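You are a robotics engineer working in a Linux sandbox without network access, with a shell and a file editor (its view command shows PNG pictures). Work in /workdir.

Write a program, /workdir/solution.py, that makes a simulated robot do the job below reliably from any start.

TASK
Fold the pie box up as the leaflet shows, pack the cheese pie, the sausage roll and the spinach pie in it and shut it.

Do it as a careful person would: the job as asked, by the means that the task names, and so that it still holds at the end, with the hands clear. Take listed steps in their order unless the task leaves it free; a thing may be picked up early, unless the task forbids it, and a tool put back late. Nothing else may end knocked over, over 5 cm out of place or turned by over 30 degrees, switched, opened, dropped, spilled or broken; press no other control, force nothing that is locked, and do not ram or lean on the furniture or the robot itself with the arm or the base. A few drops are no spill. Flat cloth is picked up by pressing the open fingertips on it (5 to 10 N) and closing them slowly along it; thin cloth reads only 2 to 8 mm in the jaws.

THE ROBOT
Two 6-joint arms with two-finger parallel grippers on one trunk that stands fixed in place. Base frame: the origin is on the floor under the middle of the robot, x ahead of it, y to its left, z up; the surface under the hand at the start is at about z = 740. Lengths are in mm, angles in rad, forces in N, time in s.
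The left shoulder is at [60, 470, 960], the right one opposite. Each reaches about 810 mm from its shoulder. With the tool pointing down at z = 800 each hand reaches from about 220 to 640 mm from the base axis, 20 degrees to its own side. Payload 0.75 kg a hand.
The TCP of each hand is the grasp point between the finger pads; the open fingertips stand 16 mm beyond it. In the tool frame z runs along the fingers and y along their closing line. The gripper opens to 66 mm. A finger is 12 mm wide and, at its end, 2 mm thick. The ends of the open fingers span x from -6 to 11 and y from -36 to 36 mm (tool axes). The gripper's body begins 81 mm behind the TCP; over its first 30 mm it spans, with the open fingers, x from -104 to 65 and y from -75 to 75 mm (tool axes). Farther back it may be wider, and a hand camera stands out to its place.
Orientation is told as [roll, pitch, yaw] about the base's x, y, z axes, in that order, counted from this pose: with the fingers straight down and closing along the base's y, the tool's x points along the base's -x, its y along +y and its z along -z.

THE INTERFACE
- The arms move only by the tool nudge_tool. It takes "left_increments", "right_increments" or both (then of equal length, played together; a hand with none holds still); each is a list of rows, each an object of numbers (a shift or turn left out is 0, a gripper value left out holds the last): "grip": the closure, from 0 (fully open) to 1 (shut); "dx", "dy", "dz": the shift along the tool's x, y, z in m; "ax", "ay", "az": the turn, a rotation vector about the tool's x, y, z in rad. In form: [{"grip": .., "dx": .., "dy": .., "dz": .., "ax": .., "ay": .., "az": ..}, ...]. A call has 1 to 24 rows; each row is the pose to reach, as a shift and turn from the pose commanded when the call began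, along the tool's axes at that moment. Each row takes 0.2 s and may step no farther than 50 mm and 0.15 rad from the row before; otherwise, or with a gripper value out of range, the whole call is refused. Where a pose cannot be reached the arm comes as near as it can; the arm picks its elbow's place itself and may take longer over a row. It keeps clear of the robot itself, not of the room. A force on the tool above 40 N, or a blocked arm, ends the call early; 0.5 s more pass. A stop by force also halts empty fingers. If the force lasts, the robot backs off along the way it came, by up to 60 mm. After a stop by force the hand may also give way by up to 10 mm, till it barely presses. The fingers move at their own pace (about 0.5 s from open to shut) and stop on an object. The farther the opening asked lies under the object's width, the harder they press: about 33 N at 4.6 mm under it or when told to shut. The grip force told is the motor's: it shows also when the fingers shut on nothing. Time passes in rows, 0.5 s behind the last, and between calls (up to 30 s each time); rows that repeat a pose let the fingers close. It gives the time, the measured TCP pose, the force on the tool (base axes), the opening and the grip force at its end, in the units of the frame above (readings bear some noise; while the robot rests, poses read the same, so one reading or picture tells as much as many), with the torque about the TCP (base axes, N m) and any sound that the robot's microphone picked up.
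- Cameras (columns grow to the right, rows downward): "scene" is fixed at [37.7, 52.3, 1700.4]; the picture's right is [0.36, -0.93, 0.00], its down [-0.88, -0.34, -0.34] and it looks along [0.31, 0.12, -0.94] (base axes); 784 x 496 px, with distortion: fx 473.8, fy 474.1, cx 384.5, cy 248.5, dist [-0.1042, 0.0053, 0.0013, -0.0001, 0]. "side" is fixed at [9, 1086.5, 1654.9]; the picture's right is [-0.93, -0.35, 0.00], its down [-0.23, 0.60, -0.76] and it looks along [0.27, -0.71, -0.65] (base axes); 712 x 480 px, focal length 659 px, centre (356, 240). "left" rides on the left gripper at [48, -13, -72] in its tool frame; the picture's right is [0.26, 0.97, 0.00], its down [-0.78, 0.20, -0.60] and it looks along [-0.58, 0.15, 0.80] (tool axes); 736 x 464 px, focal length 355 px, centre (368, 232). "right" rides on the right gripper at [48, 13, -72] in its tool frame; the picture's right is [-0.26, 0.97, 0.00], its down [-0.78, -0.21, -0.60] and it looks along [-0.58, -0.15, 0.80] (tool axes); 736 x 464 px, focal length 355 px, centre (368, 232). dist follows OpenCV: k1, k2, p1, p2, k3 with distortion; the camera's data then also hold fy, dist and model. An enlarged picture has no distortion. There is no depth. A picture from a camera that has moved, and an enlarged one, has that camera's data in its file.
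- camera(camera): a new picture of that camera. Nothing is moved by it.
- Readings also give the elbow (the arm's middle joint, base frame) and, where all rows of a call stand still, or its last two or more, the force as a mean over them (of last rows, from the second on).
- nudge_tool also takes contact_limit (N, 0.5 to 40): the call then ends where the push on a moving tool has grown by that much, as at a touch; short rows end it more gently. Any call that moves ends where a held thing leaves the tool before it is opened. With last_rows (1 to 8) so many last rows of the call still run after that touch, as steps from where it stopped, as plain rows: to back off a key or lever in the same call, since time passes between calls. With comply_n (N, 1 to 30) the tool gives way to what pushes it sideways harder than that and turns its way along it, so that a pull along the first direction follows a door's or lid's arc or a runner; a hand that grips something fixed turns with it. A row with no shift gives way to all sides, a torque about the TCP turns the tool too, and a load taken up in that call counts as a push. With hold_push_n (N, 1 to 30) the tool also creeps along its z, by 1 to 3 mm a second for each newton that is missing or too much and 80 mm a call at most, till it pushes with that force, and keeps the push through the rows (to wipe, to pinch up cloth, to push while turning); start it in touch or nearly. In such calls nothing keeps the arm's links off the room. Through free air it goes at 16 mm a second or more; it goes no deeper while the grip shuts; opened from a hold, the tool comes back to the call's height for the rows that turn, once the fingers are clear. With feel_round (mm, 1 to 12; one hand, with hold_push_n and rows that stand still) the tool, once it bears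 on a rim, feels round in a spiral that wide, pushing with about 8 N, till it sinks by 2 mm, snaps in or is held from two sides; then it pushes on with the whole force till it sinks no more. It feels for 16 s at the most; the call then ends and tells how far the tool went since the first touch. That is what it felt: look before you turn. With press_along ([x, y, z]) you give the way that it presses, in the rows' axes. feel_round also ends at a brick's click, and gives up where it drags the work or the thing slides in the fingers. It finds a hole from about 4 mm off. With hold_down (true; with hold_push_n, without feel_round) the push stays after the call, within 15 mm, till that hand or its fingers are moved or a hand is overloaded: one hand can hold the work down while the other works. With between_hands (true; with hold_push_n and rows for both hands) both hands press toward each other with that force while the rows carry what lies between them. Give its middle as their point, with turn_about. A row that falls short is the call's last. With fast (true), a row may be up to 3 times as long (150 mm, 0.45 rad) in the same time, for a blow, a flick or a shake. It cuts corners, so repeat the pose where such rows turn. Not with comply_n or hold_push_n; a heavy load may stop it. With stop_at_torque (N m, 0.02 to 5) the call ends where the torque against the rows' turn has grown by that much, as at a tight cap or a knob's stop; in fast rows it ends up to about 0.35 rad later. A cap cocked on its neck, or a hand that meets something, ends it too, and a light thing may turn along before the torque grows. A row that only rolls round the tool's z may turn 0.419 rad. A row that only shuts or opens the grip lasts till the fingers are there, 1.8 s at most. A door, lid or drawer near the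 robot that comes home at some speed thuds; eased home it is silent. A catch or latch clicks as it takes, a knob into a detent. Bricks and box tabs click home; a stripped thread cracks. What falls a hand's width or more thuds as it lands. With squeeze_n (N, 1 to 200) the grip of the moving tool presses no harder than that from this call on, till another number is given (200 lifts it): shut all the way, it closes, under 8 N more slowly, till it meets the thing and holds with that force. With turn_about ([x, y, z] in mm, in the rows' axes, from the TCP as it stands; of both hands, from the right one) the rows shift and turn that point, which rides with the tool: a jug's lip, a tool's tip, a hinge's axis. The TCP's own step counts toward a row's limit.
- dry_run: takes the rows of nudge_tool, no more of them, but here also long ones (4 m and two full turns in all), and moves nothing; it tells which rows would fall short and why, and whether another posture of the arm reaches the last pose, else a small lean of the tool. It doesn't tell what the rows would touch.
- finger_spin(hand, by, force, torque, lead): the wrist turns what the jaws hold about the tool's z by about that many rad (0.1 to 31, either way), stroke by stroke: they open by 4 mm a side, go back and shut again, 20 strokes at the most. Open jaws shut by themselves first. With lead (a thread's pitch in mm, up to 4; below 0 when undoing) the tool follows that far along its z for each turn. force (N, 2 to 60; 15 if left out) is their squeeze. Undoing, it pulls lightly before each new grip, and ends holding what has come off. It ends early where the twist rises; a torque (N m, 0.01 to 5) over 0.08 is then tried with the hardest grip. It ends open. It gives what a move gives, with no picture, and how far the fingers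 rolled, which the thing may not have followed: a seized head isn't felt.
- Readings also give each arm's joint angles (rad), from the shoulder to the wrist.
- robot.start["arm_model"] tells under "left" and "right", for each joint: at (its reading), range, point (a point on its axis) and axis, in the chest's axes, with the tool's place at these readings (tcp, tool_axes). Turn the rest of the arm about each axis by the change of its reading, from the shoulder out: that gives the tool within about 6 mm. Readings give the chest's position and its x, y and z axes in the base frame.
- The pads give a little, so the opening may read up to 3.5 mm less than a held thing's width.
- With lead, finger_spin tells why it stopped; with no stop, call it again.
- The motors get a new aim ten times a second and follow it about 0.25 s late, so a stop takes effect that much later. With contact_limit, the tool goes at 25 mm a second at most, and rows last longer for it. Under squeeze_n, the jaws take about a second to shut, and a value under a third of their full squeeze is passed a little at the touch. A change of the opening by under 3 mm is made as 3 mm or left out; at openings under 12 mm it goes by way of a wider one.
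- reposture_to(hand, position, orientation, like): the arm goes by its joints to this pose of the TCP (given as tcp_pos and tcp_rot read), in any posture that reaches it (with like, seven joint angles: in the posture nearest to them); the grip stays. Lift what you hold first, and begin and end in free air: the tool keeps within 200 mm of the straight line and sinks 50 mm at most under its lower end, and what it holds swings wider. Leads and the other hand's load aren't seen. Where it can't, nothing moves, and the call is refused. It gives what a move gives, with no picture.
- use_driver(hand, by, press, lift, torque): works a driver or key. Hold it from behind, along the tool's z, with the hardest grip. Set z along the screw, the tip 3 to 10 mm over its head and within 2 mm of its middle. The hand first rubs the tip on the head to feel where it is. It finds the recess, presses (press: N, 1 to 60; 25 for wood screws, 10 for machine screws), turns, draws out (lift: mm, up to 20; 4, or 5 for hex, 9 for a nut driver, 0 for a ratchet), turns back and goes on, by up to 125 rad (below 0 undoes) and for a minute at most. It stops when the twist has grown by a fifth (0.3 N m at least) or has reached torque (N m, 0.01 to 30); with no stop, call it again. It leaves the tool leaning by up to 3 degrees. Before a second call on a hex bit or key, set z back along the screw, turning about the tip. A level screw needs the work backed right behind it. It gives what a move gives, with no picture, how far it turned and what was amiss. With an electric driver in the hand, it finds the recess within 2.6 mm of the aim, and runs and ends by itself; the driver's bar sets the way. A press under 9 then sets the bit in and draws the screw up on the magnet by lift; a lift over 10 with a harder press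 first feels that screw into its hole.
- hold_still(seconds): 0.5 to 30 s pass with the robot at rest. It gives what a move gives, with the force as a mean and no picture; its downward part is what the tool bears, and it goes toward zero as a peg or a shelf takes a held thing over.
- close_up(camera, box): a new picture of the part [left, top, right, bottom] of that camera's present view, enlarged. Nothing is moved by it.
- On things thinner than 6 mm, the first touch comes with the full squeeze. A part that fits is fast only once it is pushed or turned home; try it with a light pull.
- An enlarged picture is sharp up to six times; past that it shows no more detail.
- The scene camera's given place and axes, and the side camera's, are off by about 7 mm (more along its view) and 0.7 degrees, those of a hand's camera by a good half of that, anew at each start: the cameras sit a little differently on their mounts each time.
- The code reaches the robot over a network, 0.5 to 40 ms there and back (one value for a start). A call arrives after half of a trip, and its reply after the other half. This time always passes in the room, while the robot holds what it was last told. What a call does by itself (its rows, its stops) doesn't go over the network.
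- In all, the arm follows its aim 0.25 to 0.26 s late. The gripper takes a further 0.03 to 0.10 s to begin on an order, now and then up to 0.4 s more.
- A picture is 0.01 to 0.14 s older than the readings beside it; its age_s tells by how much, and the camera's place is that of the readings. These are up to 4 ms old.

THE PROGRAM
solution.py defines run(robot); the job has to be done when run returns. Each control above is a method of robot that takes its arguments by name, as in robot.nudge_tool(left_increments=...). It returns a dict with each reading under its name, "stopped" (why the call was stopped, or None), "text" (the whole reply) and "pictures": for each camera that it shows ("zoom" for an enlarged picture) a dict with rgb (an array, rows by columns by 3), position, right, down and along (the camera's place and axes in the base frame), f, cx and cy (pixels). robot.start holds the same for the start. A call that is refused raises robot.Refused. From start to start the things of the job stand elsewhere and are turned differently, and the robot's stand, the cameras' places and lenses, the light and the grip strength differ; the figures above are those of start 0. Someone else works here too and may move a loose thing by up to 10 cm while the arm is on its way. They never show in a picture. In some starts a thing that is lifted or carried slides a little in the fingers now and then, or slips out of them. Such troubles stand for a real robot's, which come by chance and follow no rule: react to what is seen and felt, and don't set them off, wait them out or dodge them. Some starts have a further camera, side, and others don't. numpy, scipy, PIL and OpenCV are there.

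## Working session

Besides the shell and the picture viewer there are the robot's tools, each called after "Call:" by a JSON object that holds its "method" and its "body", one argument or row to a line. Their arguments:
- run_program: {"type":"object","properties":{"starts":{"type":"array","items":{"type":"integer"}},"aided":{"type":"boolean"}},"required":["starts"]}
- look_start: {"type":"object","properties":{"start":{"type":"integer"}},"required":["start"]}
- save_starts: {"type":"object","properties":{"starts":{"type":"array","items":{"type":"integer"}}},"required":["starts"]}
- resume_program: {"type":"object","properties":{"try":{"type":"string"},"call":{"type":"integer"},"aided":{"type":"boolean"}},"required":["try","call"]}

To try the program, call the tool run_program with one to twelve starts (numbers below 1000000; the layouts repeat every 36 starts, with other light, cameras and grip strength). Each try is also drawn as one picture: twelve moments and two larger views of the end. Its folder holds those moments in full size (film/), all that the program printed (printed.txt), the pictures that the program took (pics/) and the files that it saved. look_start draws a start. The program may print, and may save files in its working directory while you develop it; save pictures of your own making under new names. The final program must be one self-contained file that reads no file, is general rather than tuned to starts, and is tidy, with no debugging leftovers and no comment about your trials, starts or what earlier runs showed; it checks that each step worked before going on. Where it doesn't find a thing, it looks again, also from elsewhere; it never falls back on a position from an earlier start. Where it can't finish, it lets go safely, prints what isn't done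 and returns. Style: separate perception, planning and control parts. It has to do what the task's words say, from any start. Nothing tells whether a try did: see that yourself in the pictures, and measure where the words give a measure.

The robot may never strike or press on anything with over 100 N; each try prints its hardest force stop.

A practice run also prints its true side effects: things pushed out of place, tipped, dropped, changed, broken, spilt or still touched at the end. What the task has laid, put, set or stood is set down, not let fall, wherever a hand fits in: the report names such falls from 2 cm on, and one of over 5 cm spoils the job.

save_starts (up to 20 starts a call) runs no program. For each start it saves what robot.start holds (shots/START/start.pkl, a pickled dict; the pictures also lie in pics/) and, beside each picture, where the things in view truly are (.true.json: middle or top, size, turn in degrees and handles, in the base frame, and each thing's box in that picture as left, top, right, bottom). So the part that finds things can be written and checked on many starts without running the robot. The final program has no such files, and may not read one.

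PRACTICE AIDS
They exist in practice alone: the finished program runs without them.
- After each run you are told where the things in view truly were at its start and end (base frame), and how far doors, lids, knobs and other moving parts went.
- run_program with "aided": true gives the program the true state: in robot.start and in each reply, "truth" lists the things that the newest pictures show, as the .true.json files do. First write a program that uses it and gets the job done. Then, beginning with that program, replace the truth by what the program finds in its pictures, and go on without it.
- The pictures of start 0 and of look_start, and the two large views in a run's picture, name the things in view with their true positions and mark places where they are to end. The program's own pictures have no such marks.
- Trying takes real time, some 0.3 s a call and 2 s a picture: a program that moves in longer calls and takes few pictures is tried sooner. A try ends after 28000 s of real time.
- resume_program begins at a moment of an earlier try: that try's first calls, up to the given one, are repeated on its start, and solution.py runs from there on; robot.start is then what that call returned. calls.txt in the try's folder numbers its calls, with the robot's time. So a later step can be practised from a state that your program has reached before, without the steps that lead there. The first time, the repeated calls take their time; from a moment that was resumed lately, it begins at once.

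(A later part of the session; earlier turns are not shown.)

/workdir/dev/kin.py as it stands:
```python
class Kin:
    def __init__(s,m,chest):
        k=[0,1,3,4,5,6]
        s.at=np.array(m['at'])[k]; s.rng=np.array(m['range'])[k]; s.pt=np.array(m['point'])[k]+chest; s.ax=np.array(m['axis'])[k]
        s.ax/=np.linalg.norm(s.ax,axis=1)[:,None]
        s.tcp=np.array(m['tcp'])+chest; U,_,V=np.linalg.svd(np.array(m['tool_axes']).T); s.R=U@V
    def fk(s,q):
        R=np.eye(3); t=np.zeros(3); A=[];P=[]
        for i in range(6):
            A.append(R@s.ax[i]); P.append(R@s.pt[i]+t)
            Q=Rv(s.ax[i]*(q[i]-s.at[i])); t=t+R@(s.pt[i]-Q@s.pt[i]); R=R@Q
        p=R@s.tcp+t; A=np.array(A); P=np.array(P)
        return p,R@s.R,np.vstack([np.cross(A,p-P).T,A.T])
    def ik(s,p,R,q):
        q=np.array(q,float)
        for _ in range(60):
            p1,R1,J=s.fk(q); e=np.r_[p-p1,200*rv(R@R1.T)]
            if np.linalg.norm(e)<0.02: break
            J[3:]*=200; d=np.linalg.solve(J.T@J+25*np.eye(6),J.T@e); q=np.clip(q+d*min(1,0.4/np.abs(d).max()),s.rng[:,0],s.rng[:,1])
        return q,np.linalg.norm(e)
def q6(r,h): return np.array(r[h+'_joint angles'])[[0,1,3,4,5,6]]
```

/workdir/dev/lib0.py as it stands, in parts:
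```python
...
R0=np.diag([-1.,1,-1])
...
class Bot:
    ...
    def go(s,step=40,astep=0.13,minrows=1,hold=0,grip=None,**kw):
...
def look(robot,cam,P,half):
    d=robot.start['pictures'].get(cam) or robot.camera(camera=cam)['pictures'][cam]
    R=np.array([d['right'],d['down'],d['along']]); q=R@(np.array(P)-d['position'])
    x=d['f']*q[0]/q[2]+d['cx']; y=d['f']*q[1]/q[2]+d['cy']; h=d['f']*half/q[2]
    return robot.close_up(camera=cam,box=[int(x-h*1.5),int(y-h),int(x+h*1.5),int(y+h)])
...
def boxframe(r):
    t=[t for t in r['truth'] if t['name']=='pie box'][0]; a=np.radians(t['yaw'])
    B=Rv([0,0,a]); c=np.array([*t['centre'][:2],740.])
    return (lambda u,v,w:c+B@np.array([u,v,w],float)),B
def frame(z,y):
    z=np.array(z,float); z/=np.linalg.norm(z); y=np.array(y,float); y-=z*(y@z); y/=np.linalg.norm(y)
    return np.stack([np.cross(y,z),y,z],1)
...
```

```bash
cd /workdir; pip list 2>/dev/null | head -30
cat dev/lib0.py dev/kin.py > solution.py; cat >> solution.py <<'E'
def run(robot):
    b=Bot(robot); b.cmd={h:(b.cmd[h][0],R0) for h in b.cmd}; W,B=boxframe(robot.start)
    D=[]; K={h:Kin(robot.start['arm_model'][h],np.array([0,0,960.])) for h in('left','right')}
    park={'left':([300,600,1000],R0),'right':([300,-480,1000],R0)}
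    b.go(**park)
    def snap(h,cam=None):
        r=robot.camera(camera=cam or h); D.append((h,{k:v for k,v in b.last.items() if k!='pictures'},r['pictures']))
    snap('left','scene')
    rng=np.random.default_rng(0)
    for h,sg in(('left',1),('right',-1)):
        k=0
        while k<14:
            tilt=rng.uniform(0,0.9); az=-sg*np.pi/2+rng.uniform(-1.3,1.3)*(1 if h=='left' else 0.7)+sg*0.3
            z=np.array([np.sin(tilt)*np.cos(az),np.sin(tilt)*np.sin(az),-np.cos(tilt)])
            yaw=rng.uniform(-2,2); R=frame(z,[-np.sin(yaw),np.cos(yaw),0])
            al=R@[-0.58-0.2*-0.78,0,0.8+0.12]   # upper part of the picture
            al=R@np.array([-0.3,0,0.95])
            if al[2]>-0.55: continue
            c=W(rng.uniform(-60,60),rng.uniform(0,90),0)+al/al[2]*rng.uniform(170,260)
            p=c-R@[48,0,-72]
            if p[2]<800 or p[0]<270 or p[0]>560: continue
            q,e=K[h].ik(p,R,q6(b.last,h))
            if e>1 or q[4]<0.35 or abs(q[5])>2.6 or q[2]<0.5: continue
            b.go(**{h:(p,R)},hold=2,grip={h:0}); snap(h); k+=1
        b.go(**{h:park[h]})
    # silhouettes
    cam=np.array(robot.start['pictures']['scene']['position']); P=np.array([400,-30,1150.])
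    v=(P-cam)/np.linalg.norm(P-cam); z=np.array([0.5,0.8,0]); z-=v*(z@v); z/=np.linalg.norm(z)
    for R,g in((frame(z,np.cross(z,v)),0),(frame(z,np.cross(z,v)),1),(frame(z,v),1)):
        b.go(right=(P+z*50,R),hold=4,grip={'right':g})
        for half in(65,130):
            r=look(robot,'scene',P if half<100 else P-z*50,half); D.append(('sil',{k:v for k,v in b.last.items() if k!='pictures'},r['pictures']))
    pickle.dump((robot.start,D),open('D.pkl','wb'))
E
```

```text
(no output)
```

Call:
{"method": "run_program", "body": {
  "starts": [1,10],
  "aided": true
}}

```text
start 1: the program crashed; ended at 123 s after 66 calls; force stops 0; side effects: none; picture: runs/015_start1/film.png
truly, at the start (base frame, mm): pie box middle [371.0, 172.0, 741.0], turned -96.0 degrees; cheese pie middle [526.0, -306.0, 754.0], turned 54.0 degrees; pie box inside top [375.0, 171.0, 742.0], turned -96.0 degrees; sausage roll middle [455.0, -255.0, 755.0], turned 54.0 degrees; spinach pie middle [383.0, -203.0, 754.0], turned 54.0 degrees; pastry tray middle [455.0, -255.0, 744.0], turned 54.0 degrees; pie box front wall middle [281.0, 181.0, 741.0], turned to 0.0 degrees (shut 90.0, open 0.0); pie box right front ear middle [271.0, 67.0, 741.0], turned to -0.0 degrees (shut 90.0, open 0.0); pie box right outer wall middle [359.0, 49.0, 741.0], turned to -0.0 degrees (shut 90.0, open 0.0); pie box right wall top middle [356.0, 15.0, 741.0], turned to 0.0 degrees (shut 90.0, open 0.0); pie box back wall middle [461.0, 163.0, 741.0], turned to -0.0 degrees (shut 90.0, open 0.0); pie box right back ear middle [448.0, 49.0, 741.0], turned to 0.0 degrees (shut 90.0, open 0.0); pie box right inner wall middle [352.0, -18.0, 741.0], turned to 0.0 degrees (shut 90.0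, open 0.0); pie box left front ear middle [294.0, 294.0, 741.0], turned to -0.0 degrees (shut 90.0, open 0.0); pie box left outer wall middle [383.0, 294.0, 741.0], turned to -0.0 degrees (shut 90.0, open 0.0); pie box left back ear middle [471.0, 277.0, 741.0], turned to 0.0 degrees (shut 90.0, open 0.0)
truly, at the end (base frame, mm): pie box middle [371.0, 172.0, 741.0], turned -96.0 degrees; cheese pie middle [526.0, -306.0, 754.0], turned 54.0 degrees; pie box inside top [375.0, 171.0, 742.0], turned -96.0 degrees; sausage roll middle [455.0, -255.0, 755.0], turned 54.0 degrees; spinach pie middle [383.0, -203.0, 754.0], turned 54.0 degrees; pie box left inner wall middle [390.0, 362.0, 741.0], turned to 0.0 degrees (shut 90.0, open 0.0); pie box left wall top middle [386.0, 328.0, 741.0], turned to 0.0 degrees (shut 90.0, open 0.0); pie box right back ear middle [448.0, 49.0, 741.0], turned to 0.0 degrees (shut 90.0, open 0.0); pie box right wall top middle [356.0, 15.0, 741.0], turned to 0.0 degrees (shut 90.0, open 0.0); pie box left front ear middle [294.0, 294.0, 741.0], turned to -0.0 degrees (shut 90.0, open 0.0); pie box right outer wall middle [359.0, 49.0, 741.0], turned to -0.0 degrees (shut 90.0, open 0.0); pie box right inner wall middle [352.0, -18.0, 741.0], turned to 0.0 degrees (shut 90.0, open 0.0); pie box left outer wall middle [383.0, 294.0, 741.0], turned to -0.0 degrees (shut 90.0, open 0.0); pie box right lid wing middle [541.0, 48.0, 741.0], turned to 0.0 degrees (shut 90.0, open 0.0); pie box back wall middle [461.0, 163.0, 741.0], turned to -0.0 degrees (shut 90.0, open 0.0); pie box right front ear middle [271.0, 67.0, 741.0], turned to -0.0 degrees (shut 90.0, open 0.0)
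truly, parts that move: pie box front wall turns from 90 (shut) to 0 (open) degrees: 0 at the start, 0 to 0 on the way, 0 at the end; pie box right front ear turns from 90 (shut) to 0 (open) degrees: -0 at the start, -0 to -0 on the way, -0 at the end; pie box right outer wall turns from 90 (shut) to 0 (open) degrees: -0 at the start, -0 to -0 on the way, -0 at the end; pie box right wall top turns from 90 (shut) to 0 (open) degrees: 0 at the start, 0 to 0 on the way, 0 at the end; pie box back wall turns from 90 (shut) to 0 (open) degrees: -0 at the start, -0 to -0 on the way, -0 at the end; pie box right back ear turns from 90 (shut) to 0 (open) degrees: 0 at the start, 0 to 0 on the way, 0 at the end; pie box right inner wall turns from 90 (shut) to 0 (open) degrees: 0 at the start, 0 to 0 on the way, 0 at the end; pie box left front ear turns from 90 (shut) to 0 (open) degrees: -0 at the start, -0 to -0 on the way, -0 at the end
Traceback (most recent call last):
  File "solution.py", line 136, in run
    r=look(robot,'scene',P if half<100 else P-z*50,half); D.append(('sil',{k:v for k,v in b.last.items() if k!='pictures'},r['pictures']))
  File "solution.py", line 53, in look
    return robot.close_up(camera=cam,box=[int(x-h*1.5),int(y-h),int(x+h*1.5),int(y+h)])
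           ~~~~~~~~~~~~~~^^^^^^^^^^^^^^^^^^^^^^^^^^^^^^^^^^^^^^^^^^^^^^^^^^^^^^^^^^^^^^
Refused: -13 is not a number from 0 to 496

start 10: the program ran to its end; ended at 97 s after 71 calls; force stops 0; side effects: none; picture: runs/015_start10/film.png
truly, at the start (base frame, mm): pie box middle [351.0, 91.0, 741.0], turned -82.0 degrees; cheese pie middle [305.0, -238.0, 754.0], turned -109.0 degrees; pie box inside top [355.0, 91.0, 742.0], turned -82.0 degrees; sausage roll middle [388.0, -267.0, 755.0], turned -109.0 degrees; spinach pie middle [471.0, -296.0, 754.0], turned -109.0 degrees; pastry tray middle [388.0, -267.0, 744.0], turned -109.0 degrees; pie box front wall middle [262.0, 77.0, 741.0], turned to 0.0 degrees (shut 90.0, open 0.0); pie box right front ear middle [280.0, -36.0, 741.0], turned to -0.0 degrees (shut 90.0, open 0.0); pie box right outer wall middle [369.0, -31.0, 741.0], turned to -0.0 degrees (shut 90.0, open 0.0); pie box right wall top middle [374.0, -65.0, 741.0], turned to 0.0 degrees (shut 90.0, open 0.0); pie box left front ear middle [246.0, 191.0, 741.0], turned to -0.0 degrees (shut 90.0, open 0.0); pie box right inner wall middle [379.0, -98.0, 741.0], turned to 0.0 degrees (shut 90.0, open 0.0); pie box back wall middle [441.0, 104.0, 741.0], turned to -0.0 degrees (shut 90.0, open 0.0); pie box left outer wall middle [333.0, 212.0, 741.0], turned to -0.0 degrees (shut 90.0, open 0.0); pie box right back ear middle [456.0, -9.0, 741.0], turned to 0.0 degrees (shut 90.0, open 0.0); pie box left wall top middle [328.0, 246.0, 741.0], turned to 0.0 degrees (shut 90.0, open 0.0)
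truly, at the end (base frame, mm): pie box middle [351.0, 91.0, 741.0], turned -82.0 degrees; cheese pie middle [305.0, -238.0, 754.0], turned -109.0 degrees; pie box inside top [355.0, 91.0, 742.0], turned -82.0 degrees; sausage roll middle [388.0, -267.0, 755.0], turned -109.0 degrees; spinach pie middle [471.0, -296.0, 754.0], turned -109.0 degrees; pastry tray middle [388.0, -267.0, 744.0], turned -109.0 degrees; pie box right inner wall middle [379.0, -98.0, 741.0], turned to 0.0 degrees (shut 90.0, open 0.0); pie box right wall top middle [374.0, -65.0, 741.0], turned to 0.0 degrees (shut 90.0, open 0.0); pie box right outer wall middle [369.0, -31.0, 741.0], turned to -0.0 degrees (shut 90.0, open 0.0); pie box right back ear middle [456.0, -9.0, 741.0], turned to 0.0 degrees (shut 90.0, open 0.0); pie box right front ear middle [280.0, -36.0, 741.0], turned to -0.0 degrees (shut 90.0, open 0.0); pie box right lid wing middle [546.0, 12.0, 741.0], turned to 0.0 degrees (shut 90.0, open 0.0); pie box left inner wall middle [323.0, 280.0, 741.0], turned to 0.0 degrees (shut 90.0, open 0.0); pie box back wall middle [441.0, 104.0, 741.0], turned to -0.0 degrees (shut 90.0, open 0.0); pie box front wall middle [262.0, 77.0, 741.0], turned to 0.0 degrees (shut 90.0, open 0.0); pie box left wall top middle [328.0, 246.0, 741.0], turned to 0.0 degrees (shut 90.0, open 0.0)
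truly, parts that move: pie box front wall turns from 90 (shut) to 0 (open) degrees: 0 at the start, 0 to 0 on the way, 0 at the end; pie box right front ear turns from 90 (shut) to 0 (open) degrees: -0 at the start, -0 to -0 on the way, -0 at the end; pie box right outer wall turns from 90 (shut) to 0 (open) degrees: -0 at the start, -0 to -0 on the way, -0 at the end; pie box right wall top turns from 90 (shut) to 0 (open) degrees: 0 at the start, 0 to 0 on the way, 0 at the end; pie box left front ear turns from 90 (shut) to 0 (open) degrees: -0 at the start, -0 to -0 on the way, -0 at the end; pie box right inner wall turns from 90 (shut) to 0 (open) degrees: 0 at the start, 0 to 0 on the way, 0 at the end; pie box back wall turns from 90 (shut) to 0 (open) degrees: -0 at the start, -0 to -0 on the way, -0 at the end; pie box left outer wall turns from 90 (shut) to 0 (open) degrees: -0 at the start, -0 to -0 on the way, -0 at the end
```

```bash
cd /workdir; ls -la runs/01[56]*/; cat runs/01[56]*/log.txt
```

```text
runs/015_start1/:
total 1432
drwxr-xr-x  4 agent agent    4096 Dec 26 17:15 .
drwxr-xr-x 17 agent agent    4096 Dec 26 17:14 ..
-rw-r--r--  1 agent agent    1247 Jan  1  1970 calls.txt
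drwxr-xr-x  2 agent agent    4096 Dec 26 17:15 film
-rw-r--r--  1 agent agent 1431964 Jan  1  1970 film.png
-rw-r--r--  1 agent agent       0 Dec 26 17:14 log.txt
drwxr-xr-x  2 agent agent    4096 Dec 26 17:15 pics
-rw-r--r--  1 agent agent     881 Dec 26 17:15 printed.txt
-rw-r--r--  1 agent agent    7364 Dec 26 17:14 solution.py

runs/015_start10/:
total 41744
drwxr-xr-x  4 agent agent     4096 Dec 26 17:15 .
drwxr-xr-x 17 agent agent     4096 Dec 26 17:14 ..
-rw-r--r--  1 agent agent 41346311 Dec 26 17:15 D.pkl
-rw-r--r--  1 agent agent     1350 Jan  1  1970 calls.txt
drwxr-xr-x  2 agent agent     4096 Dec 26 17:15 film
-rw-r--r--  1 agent agent  1366202 Jan  1  1970 film.png
-rw-r--r--  1 agent agent        0 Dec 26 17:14 log.txt
drwxr-xr-x  2 agent agent     4096 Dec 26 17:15 pics
-rw-r--r--  1 agent agent        0 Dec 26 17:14 printed.txt
-rw-r--r--  1 agent agent     7364 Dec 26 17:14 solution.py
```

```bash
cd /workdir; ls; echo ------; cat dev/lib0.py; echo ------; cat dev/kin.py; echo -----; cat dev/vis.py; echo ----; cat dev/mont.py
```

```text
dev
parts.py
pics
runs
shots
show.py
solution.py
start0
t.py
------
import numpy as np, time, pickle
from scipy.spatial.transform import Rotation as Rot
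R0=np.diag([-1.,1,-1])
def rpy2R(r): return Rot.from_euler('xyz',r).as_matrix()@R0
def R2rpy(R): return Rot.from_matrix(R@R0).as_euler('xyz')
def Rv(v): return Rot.from_rotvec(v).as_matrix()
def rv(R): return Rot.from_matrix(R).as_rotvec()
class Bot:
    def __init__(s,robot):
        s.r=robot; s.last=robot.start
        s.cmd={h:s.read(h) for h in('left','right')}
    def read(s,h): return np.array(s.last[h+'_tcp_pos'],float),rpy2R(s.last[h+'_tcp_rot'])
    def go(s,step=40,astep=0.13,minrows=1,hold=0,grip=None,**kw):
        tg={h:kw.pop(h) for h in('left','right') if h in kw}
        grip=grip or {}
        n=minrows
        for h,(p,R) in tg.items():
            p0,Rs=s.cmd[h]
            n=max(n,int(np.ceil(np.linalg.norm(np.array(p)-p0)/step)),int(np.ceil(np.linalg.norm(rv(Rs.T@R))/astep)))
        paths={}
        for h,(p,R) in tg.items():
            p0,Rs=s.cmd[h]; w=rv(Rs.T@R)
            paths[h]=[(p0+(np.array(p)-p0)*i/n,Rs@Rv(w*i/n)) for i in list(range(1,n+1))+[n]*hold]
        return s.play(paths,grip,**kw)
    def play(s,paths,grip={},**kw):
        n=len(next(iter(paths.values())))
        for i in range(0,n,24):
            a={}
            for h,path in paths.items():
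                p0,Rs=s.cmd[h]; rows=[]
                for p,R in path[i:i+24]:
                    d=Rs.T@(p-p0)/1000; w=rv(Rs.T@R)
                    row=dict(dx=d[0],dy=d[1],dz=d[2],ax=w[0],ay=w[1],az=w[2])
                    if h in grip: row['grip']=grip[h]
                    rows.append({k:float(v) for k,v in row.items()})
                a[h+'_increments']=rows
                s.cmd[h]=path[i:i+24][-1]
            s.last=s.r.nudge_tool(**a,**kw)
            if s.last['stopped']:
                print('STOP',s.last['stopped'])
                break
        return s.last
    def show(s,tag=''):
        o=tag+' t=%.1f'%s.last['time_s']
        for h in('left','right'):
            p,R=s.read(h); pc,Rc=s.cmd[h]
            o+=' | %s p%s e%s a%s F%s w%.1f'%(h[0],np.round(p,1),np.round(p-pc,1),np.round(np.degrees(rv(R@Rc.T)),1),np.round(s.last[h+'_contact_force'],1),s.last[h+'_width'])
        print(o)
def look(robot,cam,P,half):
    d=robot.start['pictures'].get(cam) or robot.camera(camera=cam)['pictures'][cam]
    R=np.array([d['right'],d['down'],d['along']]); q=R@(np.array(P)-d['position'])
    x=d['f']*q[0]/q[2]+d['cx']; y=d['f']*q[1]/q[2]+d['cy']; h=d['f']*half/q[2]
    return robot.close_up(camera=cam,box=[int(x-h*1.5),int(y-h),int(x+h*1.5),int(y+h)])
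SH={'front wall':'FW','back wall':'BW','left front ear':'LFE','right front ear':'RFE','left back ear':'LBE','right back ear':'RBE','left outer wall':'LO','right outer wall':'RO','left wall top':'LT','right wall top':'RT','left inner wall':'LI','right inner wall':'RI','lid':'LID','left lid wing':'LW','right lid wing':'RW'}
def tr(r):
    o=[]
    for t in r.get('truth',[]):
        n=t['name']
        if n=='pie box': o.insert(0,'box%s y%d t%d'%([int(v) for v in t['centre']],t['yaw'],t['tilt']))
        elif n.startswith('pie box') and 'now' in t and abs(t['now'])>0.5: o.append('%s=%d'%(SH.get(n[8:],n[8:]),t['now']))
    return ' '.join(o)
def boxframe(r):
    t=[t for t in r['truth'] if t['name']=='pie box'][0]; a=np.radians(t['yaw'])
    B=Rv([0,0,a]); c=np.array([*t['centre'][:2],740.])
    return (lambda u,v,w:c+B@np.array([u,v,w],float)),B
def frame(z,y):
    z=np.array(z,float); z/=np.linalg.norm(z); y=np.array(y,float); y-=z*(y@z); y/=np.linalg.norm(y)
    return np.stack([np.cross(y,z),y,z],1)
def tipat(P,R,off=(2,0,16)): return (np.array(P)-R@np.array(off,float),R)
_LOG=open('log.txt','w')
def print(*a):
    _LOG.write(' '.join(str(x) for x in a)+'\n'); _LOG.flush()
def sh(b,h,tag=''):
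    p,R=b.read(h); pc,Rc=b.cmd[h]
    print(tag,'p%s e%s F%s'%(np.round(p,1),np.round(p-pc,1),np.round(b.last[h+'_contact_force'],1)),tr(b.last))
def sync(b,h): b.cmd[h]=(b.read(h)[0],b.cmd[h][1])
def down(b,h): return (b.cmd[h][1].T@[0,0,-1.]).tolist()
def touch(b,h,depth=45,lim=3):
    p,R=b.cmd[h]; b.go(**{h:(p-[0,0,depth],R)},step=4,contact_limit=lim); sync(b,h)
def hold(b,h,F=15):
    touch(b,h); b.go(**{h:b.cmd[h]},minrows=6,hold_push_n=F,press_along=down(b,h),hold_down=True)
def rel(b,h,d,**kw):
    p,R=b.cmd[h]; return b.go(**{h:(p+d,R)},**kw)
------
class Kin:
    def __init__(s,m,chest):
        k=[0,1,3,4,5,6]
        s.at=np.array(m['at'])[k]; s.rng=np.array(m['range'])[k]; s.pt=np.array(m['point'])[k]+chest; s.ax=np.array(m['axis'])[k]
        s.ax/=np.linalg.norm(s.ax,axis=1)[:,None]
        s.tcp=np.array(m['tcp'])+chest; U,_,V=np.linalg.svd(np.array(m['tool_axes']).T); s.R=U@V
    def fk(s,q):
        R=np.eye(3); t=np.zeros(3); A=[];P=[]
        for i in range(6):
            A.append(R@s.ax[i]); P.append(R@s.pt[i]+t)
            Q=Rv(s.ax[i]*(q[i]-s.at[i])); t=t+R@(s.pt[i]-Q@s.pt[i]); R=R@Q
        p=R@s.tcp+t; A=np.array(A); P=np.array(P)
        return p,R@s.R,np.vstack([np.cross(A,p-P).T,A.T])
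    def ik(s,p,R,q):
        q=np.array(q,float)
        for _ in range(60):
            p1,R1,J=s.fk(q); e=np.r_[p-p1,200*rv(R@R1.T)]
            if np.linalg.norm(e)<0.02: break
            J[3:]*=200; d=np.linalg.solve(J.T@J+25*np.eye(6),J.T@e); q=np.clip(q+d*min(1,0.4/np.abs(d).max()),s.rng[:,0],s.rng[:,1])
        return q,np.linalg.norm(e)
def q6(r,h): return np.array(r[h+'_joint angles'])[[0,1,3,4,5,6]]
-----
import numpy as np, json, cv2
from PIL import Image
def load(p):
    d=json.load(open(p.replace('.png','.json'))); d['rgb']=np.array(Image.open(p).convert('RGB')); return d
def proj(d,P):
    P=np.asarray(P,float); R=np.array([d['right'],d['down'],d['along']]); q=(P-np.array(d['position']))@R.T
    x=q[...,0]/q[...,2]; y=q[...,1]/q[...,2]
    if d.get('dist') is not None:
        k1,k2,p1,p2,k3=d['dist']; r=x*x+y*y; g=1+k1*r+k2*r*r+k3*r**3
        x,y=x*g+2*p1*x*y+p2*(r+2*x*x),y*g+p1*(r+2*y*y)+2*p2*x*y
    return np.stack([d['f']*x+d['cx'],d.get('fy',d['f'])*y+d['cy']],-1)
def rect(d,o,eu,ev,ur,vr,s):
    u=np.arange(ur[0],ur[1],1/s); v=np.arange(vr[1],vr[0],-1/s)
    P=np.array(o)+u[None,:,None]*np.array(eu)+v[:,None,None]*np.array(ev)
    px=proj(d,P).astype(np.float32)-0.5
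    return cv2.remap(d['rgb'],px[...,0],px[...,1],cv2.INTER_LINEAR)
def ray(d,p):
    x=(p[0]-d['cx'])/d['f']; y=(p[1]-d['cy'])/d.get('fy',d['f'])
    if d.get('dist') is not None:
        x,y=cv2.undistortPoints(np.array([[[x,y]]],float),np.eye(3),np.array(d['dist'],float))[0,0]
    return np.array(d['right'])*x+np.array(d['down'])*y+np.array(d['along'])
def onz(d,p,z):
    r=ray(d,p); o=np.array(d['position']); return o+r*(z-o[2])/r[2]
def tri(*obs):
    A=np.zeros((3,3)); b=np.zeros(3)
    for d,p in obs:
        r=ray(d,p); r/=np.linalg.norm(r); M=np.eye(3)-np.outer(r,r); A+=M; b+=M@np.array(d['position'])
    return np.linalg.solve(A,b)
----
import sys,glob
from PIL import Image, ImageDraw
def mont(files,out,cols=2,w=784,gamma=1.0):
    h=int(w*0.64); rows=(len(files)+cols-1)//cols
    W=Image.new('RGB',(w*cols,h*rows))
    for i,f in enumerate(files):
        im=Image.open(f).convert('RGB'); s=min(w/im.width,h/im.height); im=im.resize((int(im.width*s),int(im.height*s)),Image.LANCZOS)
        if gamma!=1: im=im.point(lambda v:int(255*(v/255)**gamma))
        ImageDraw.Draw(im).text((3,3),f.split('/')[-1],fill=(255,255,0))
        W.paste(im,((i%cols)*w,(i//cols)*h))
    W.save(out)
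if __name__=='__main__':
    run=sorted(glob.glob(f'runs/{int(sys.argv[1]):03d}_*'))[0]; cols=int(sys.argv[2]); w=int(sys.argv[3]); g=float(sys.argv[4])
    fs=sorted(glob.glob(run+'/pics/*.png')); fs=[f for f in fs if not f.split('/')[-1].startswith('000')]
    if len(sys.argv)>5: fs=eval('fs['+sys.argv[5]+']') if ':' in sys.argv[5] else [fs[int(i)] for i in sys.argv[5].split(',')]
    print([f.split('/')[-1] for f in fs]); mont(fs,'pics/m.png',cols,w,g)
```

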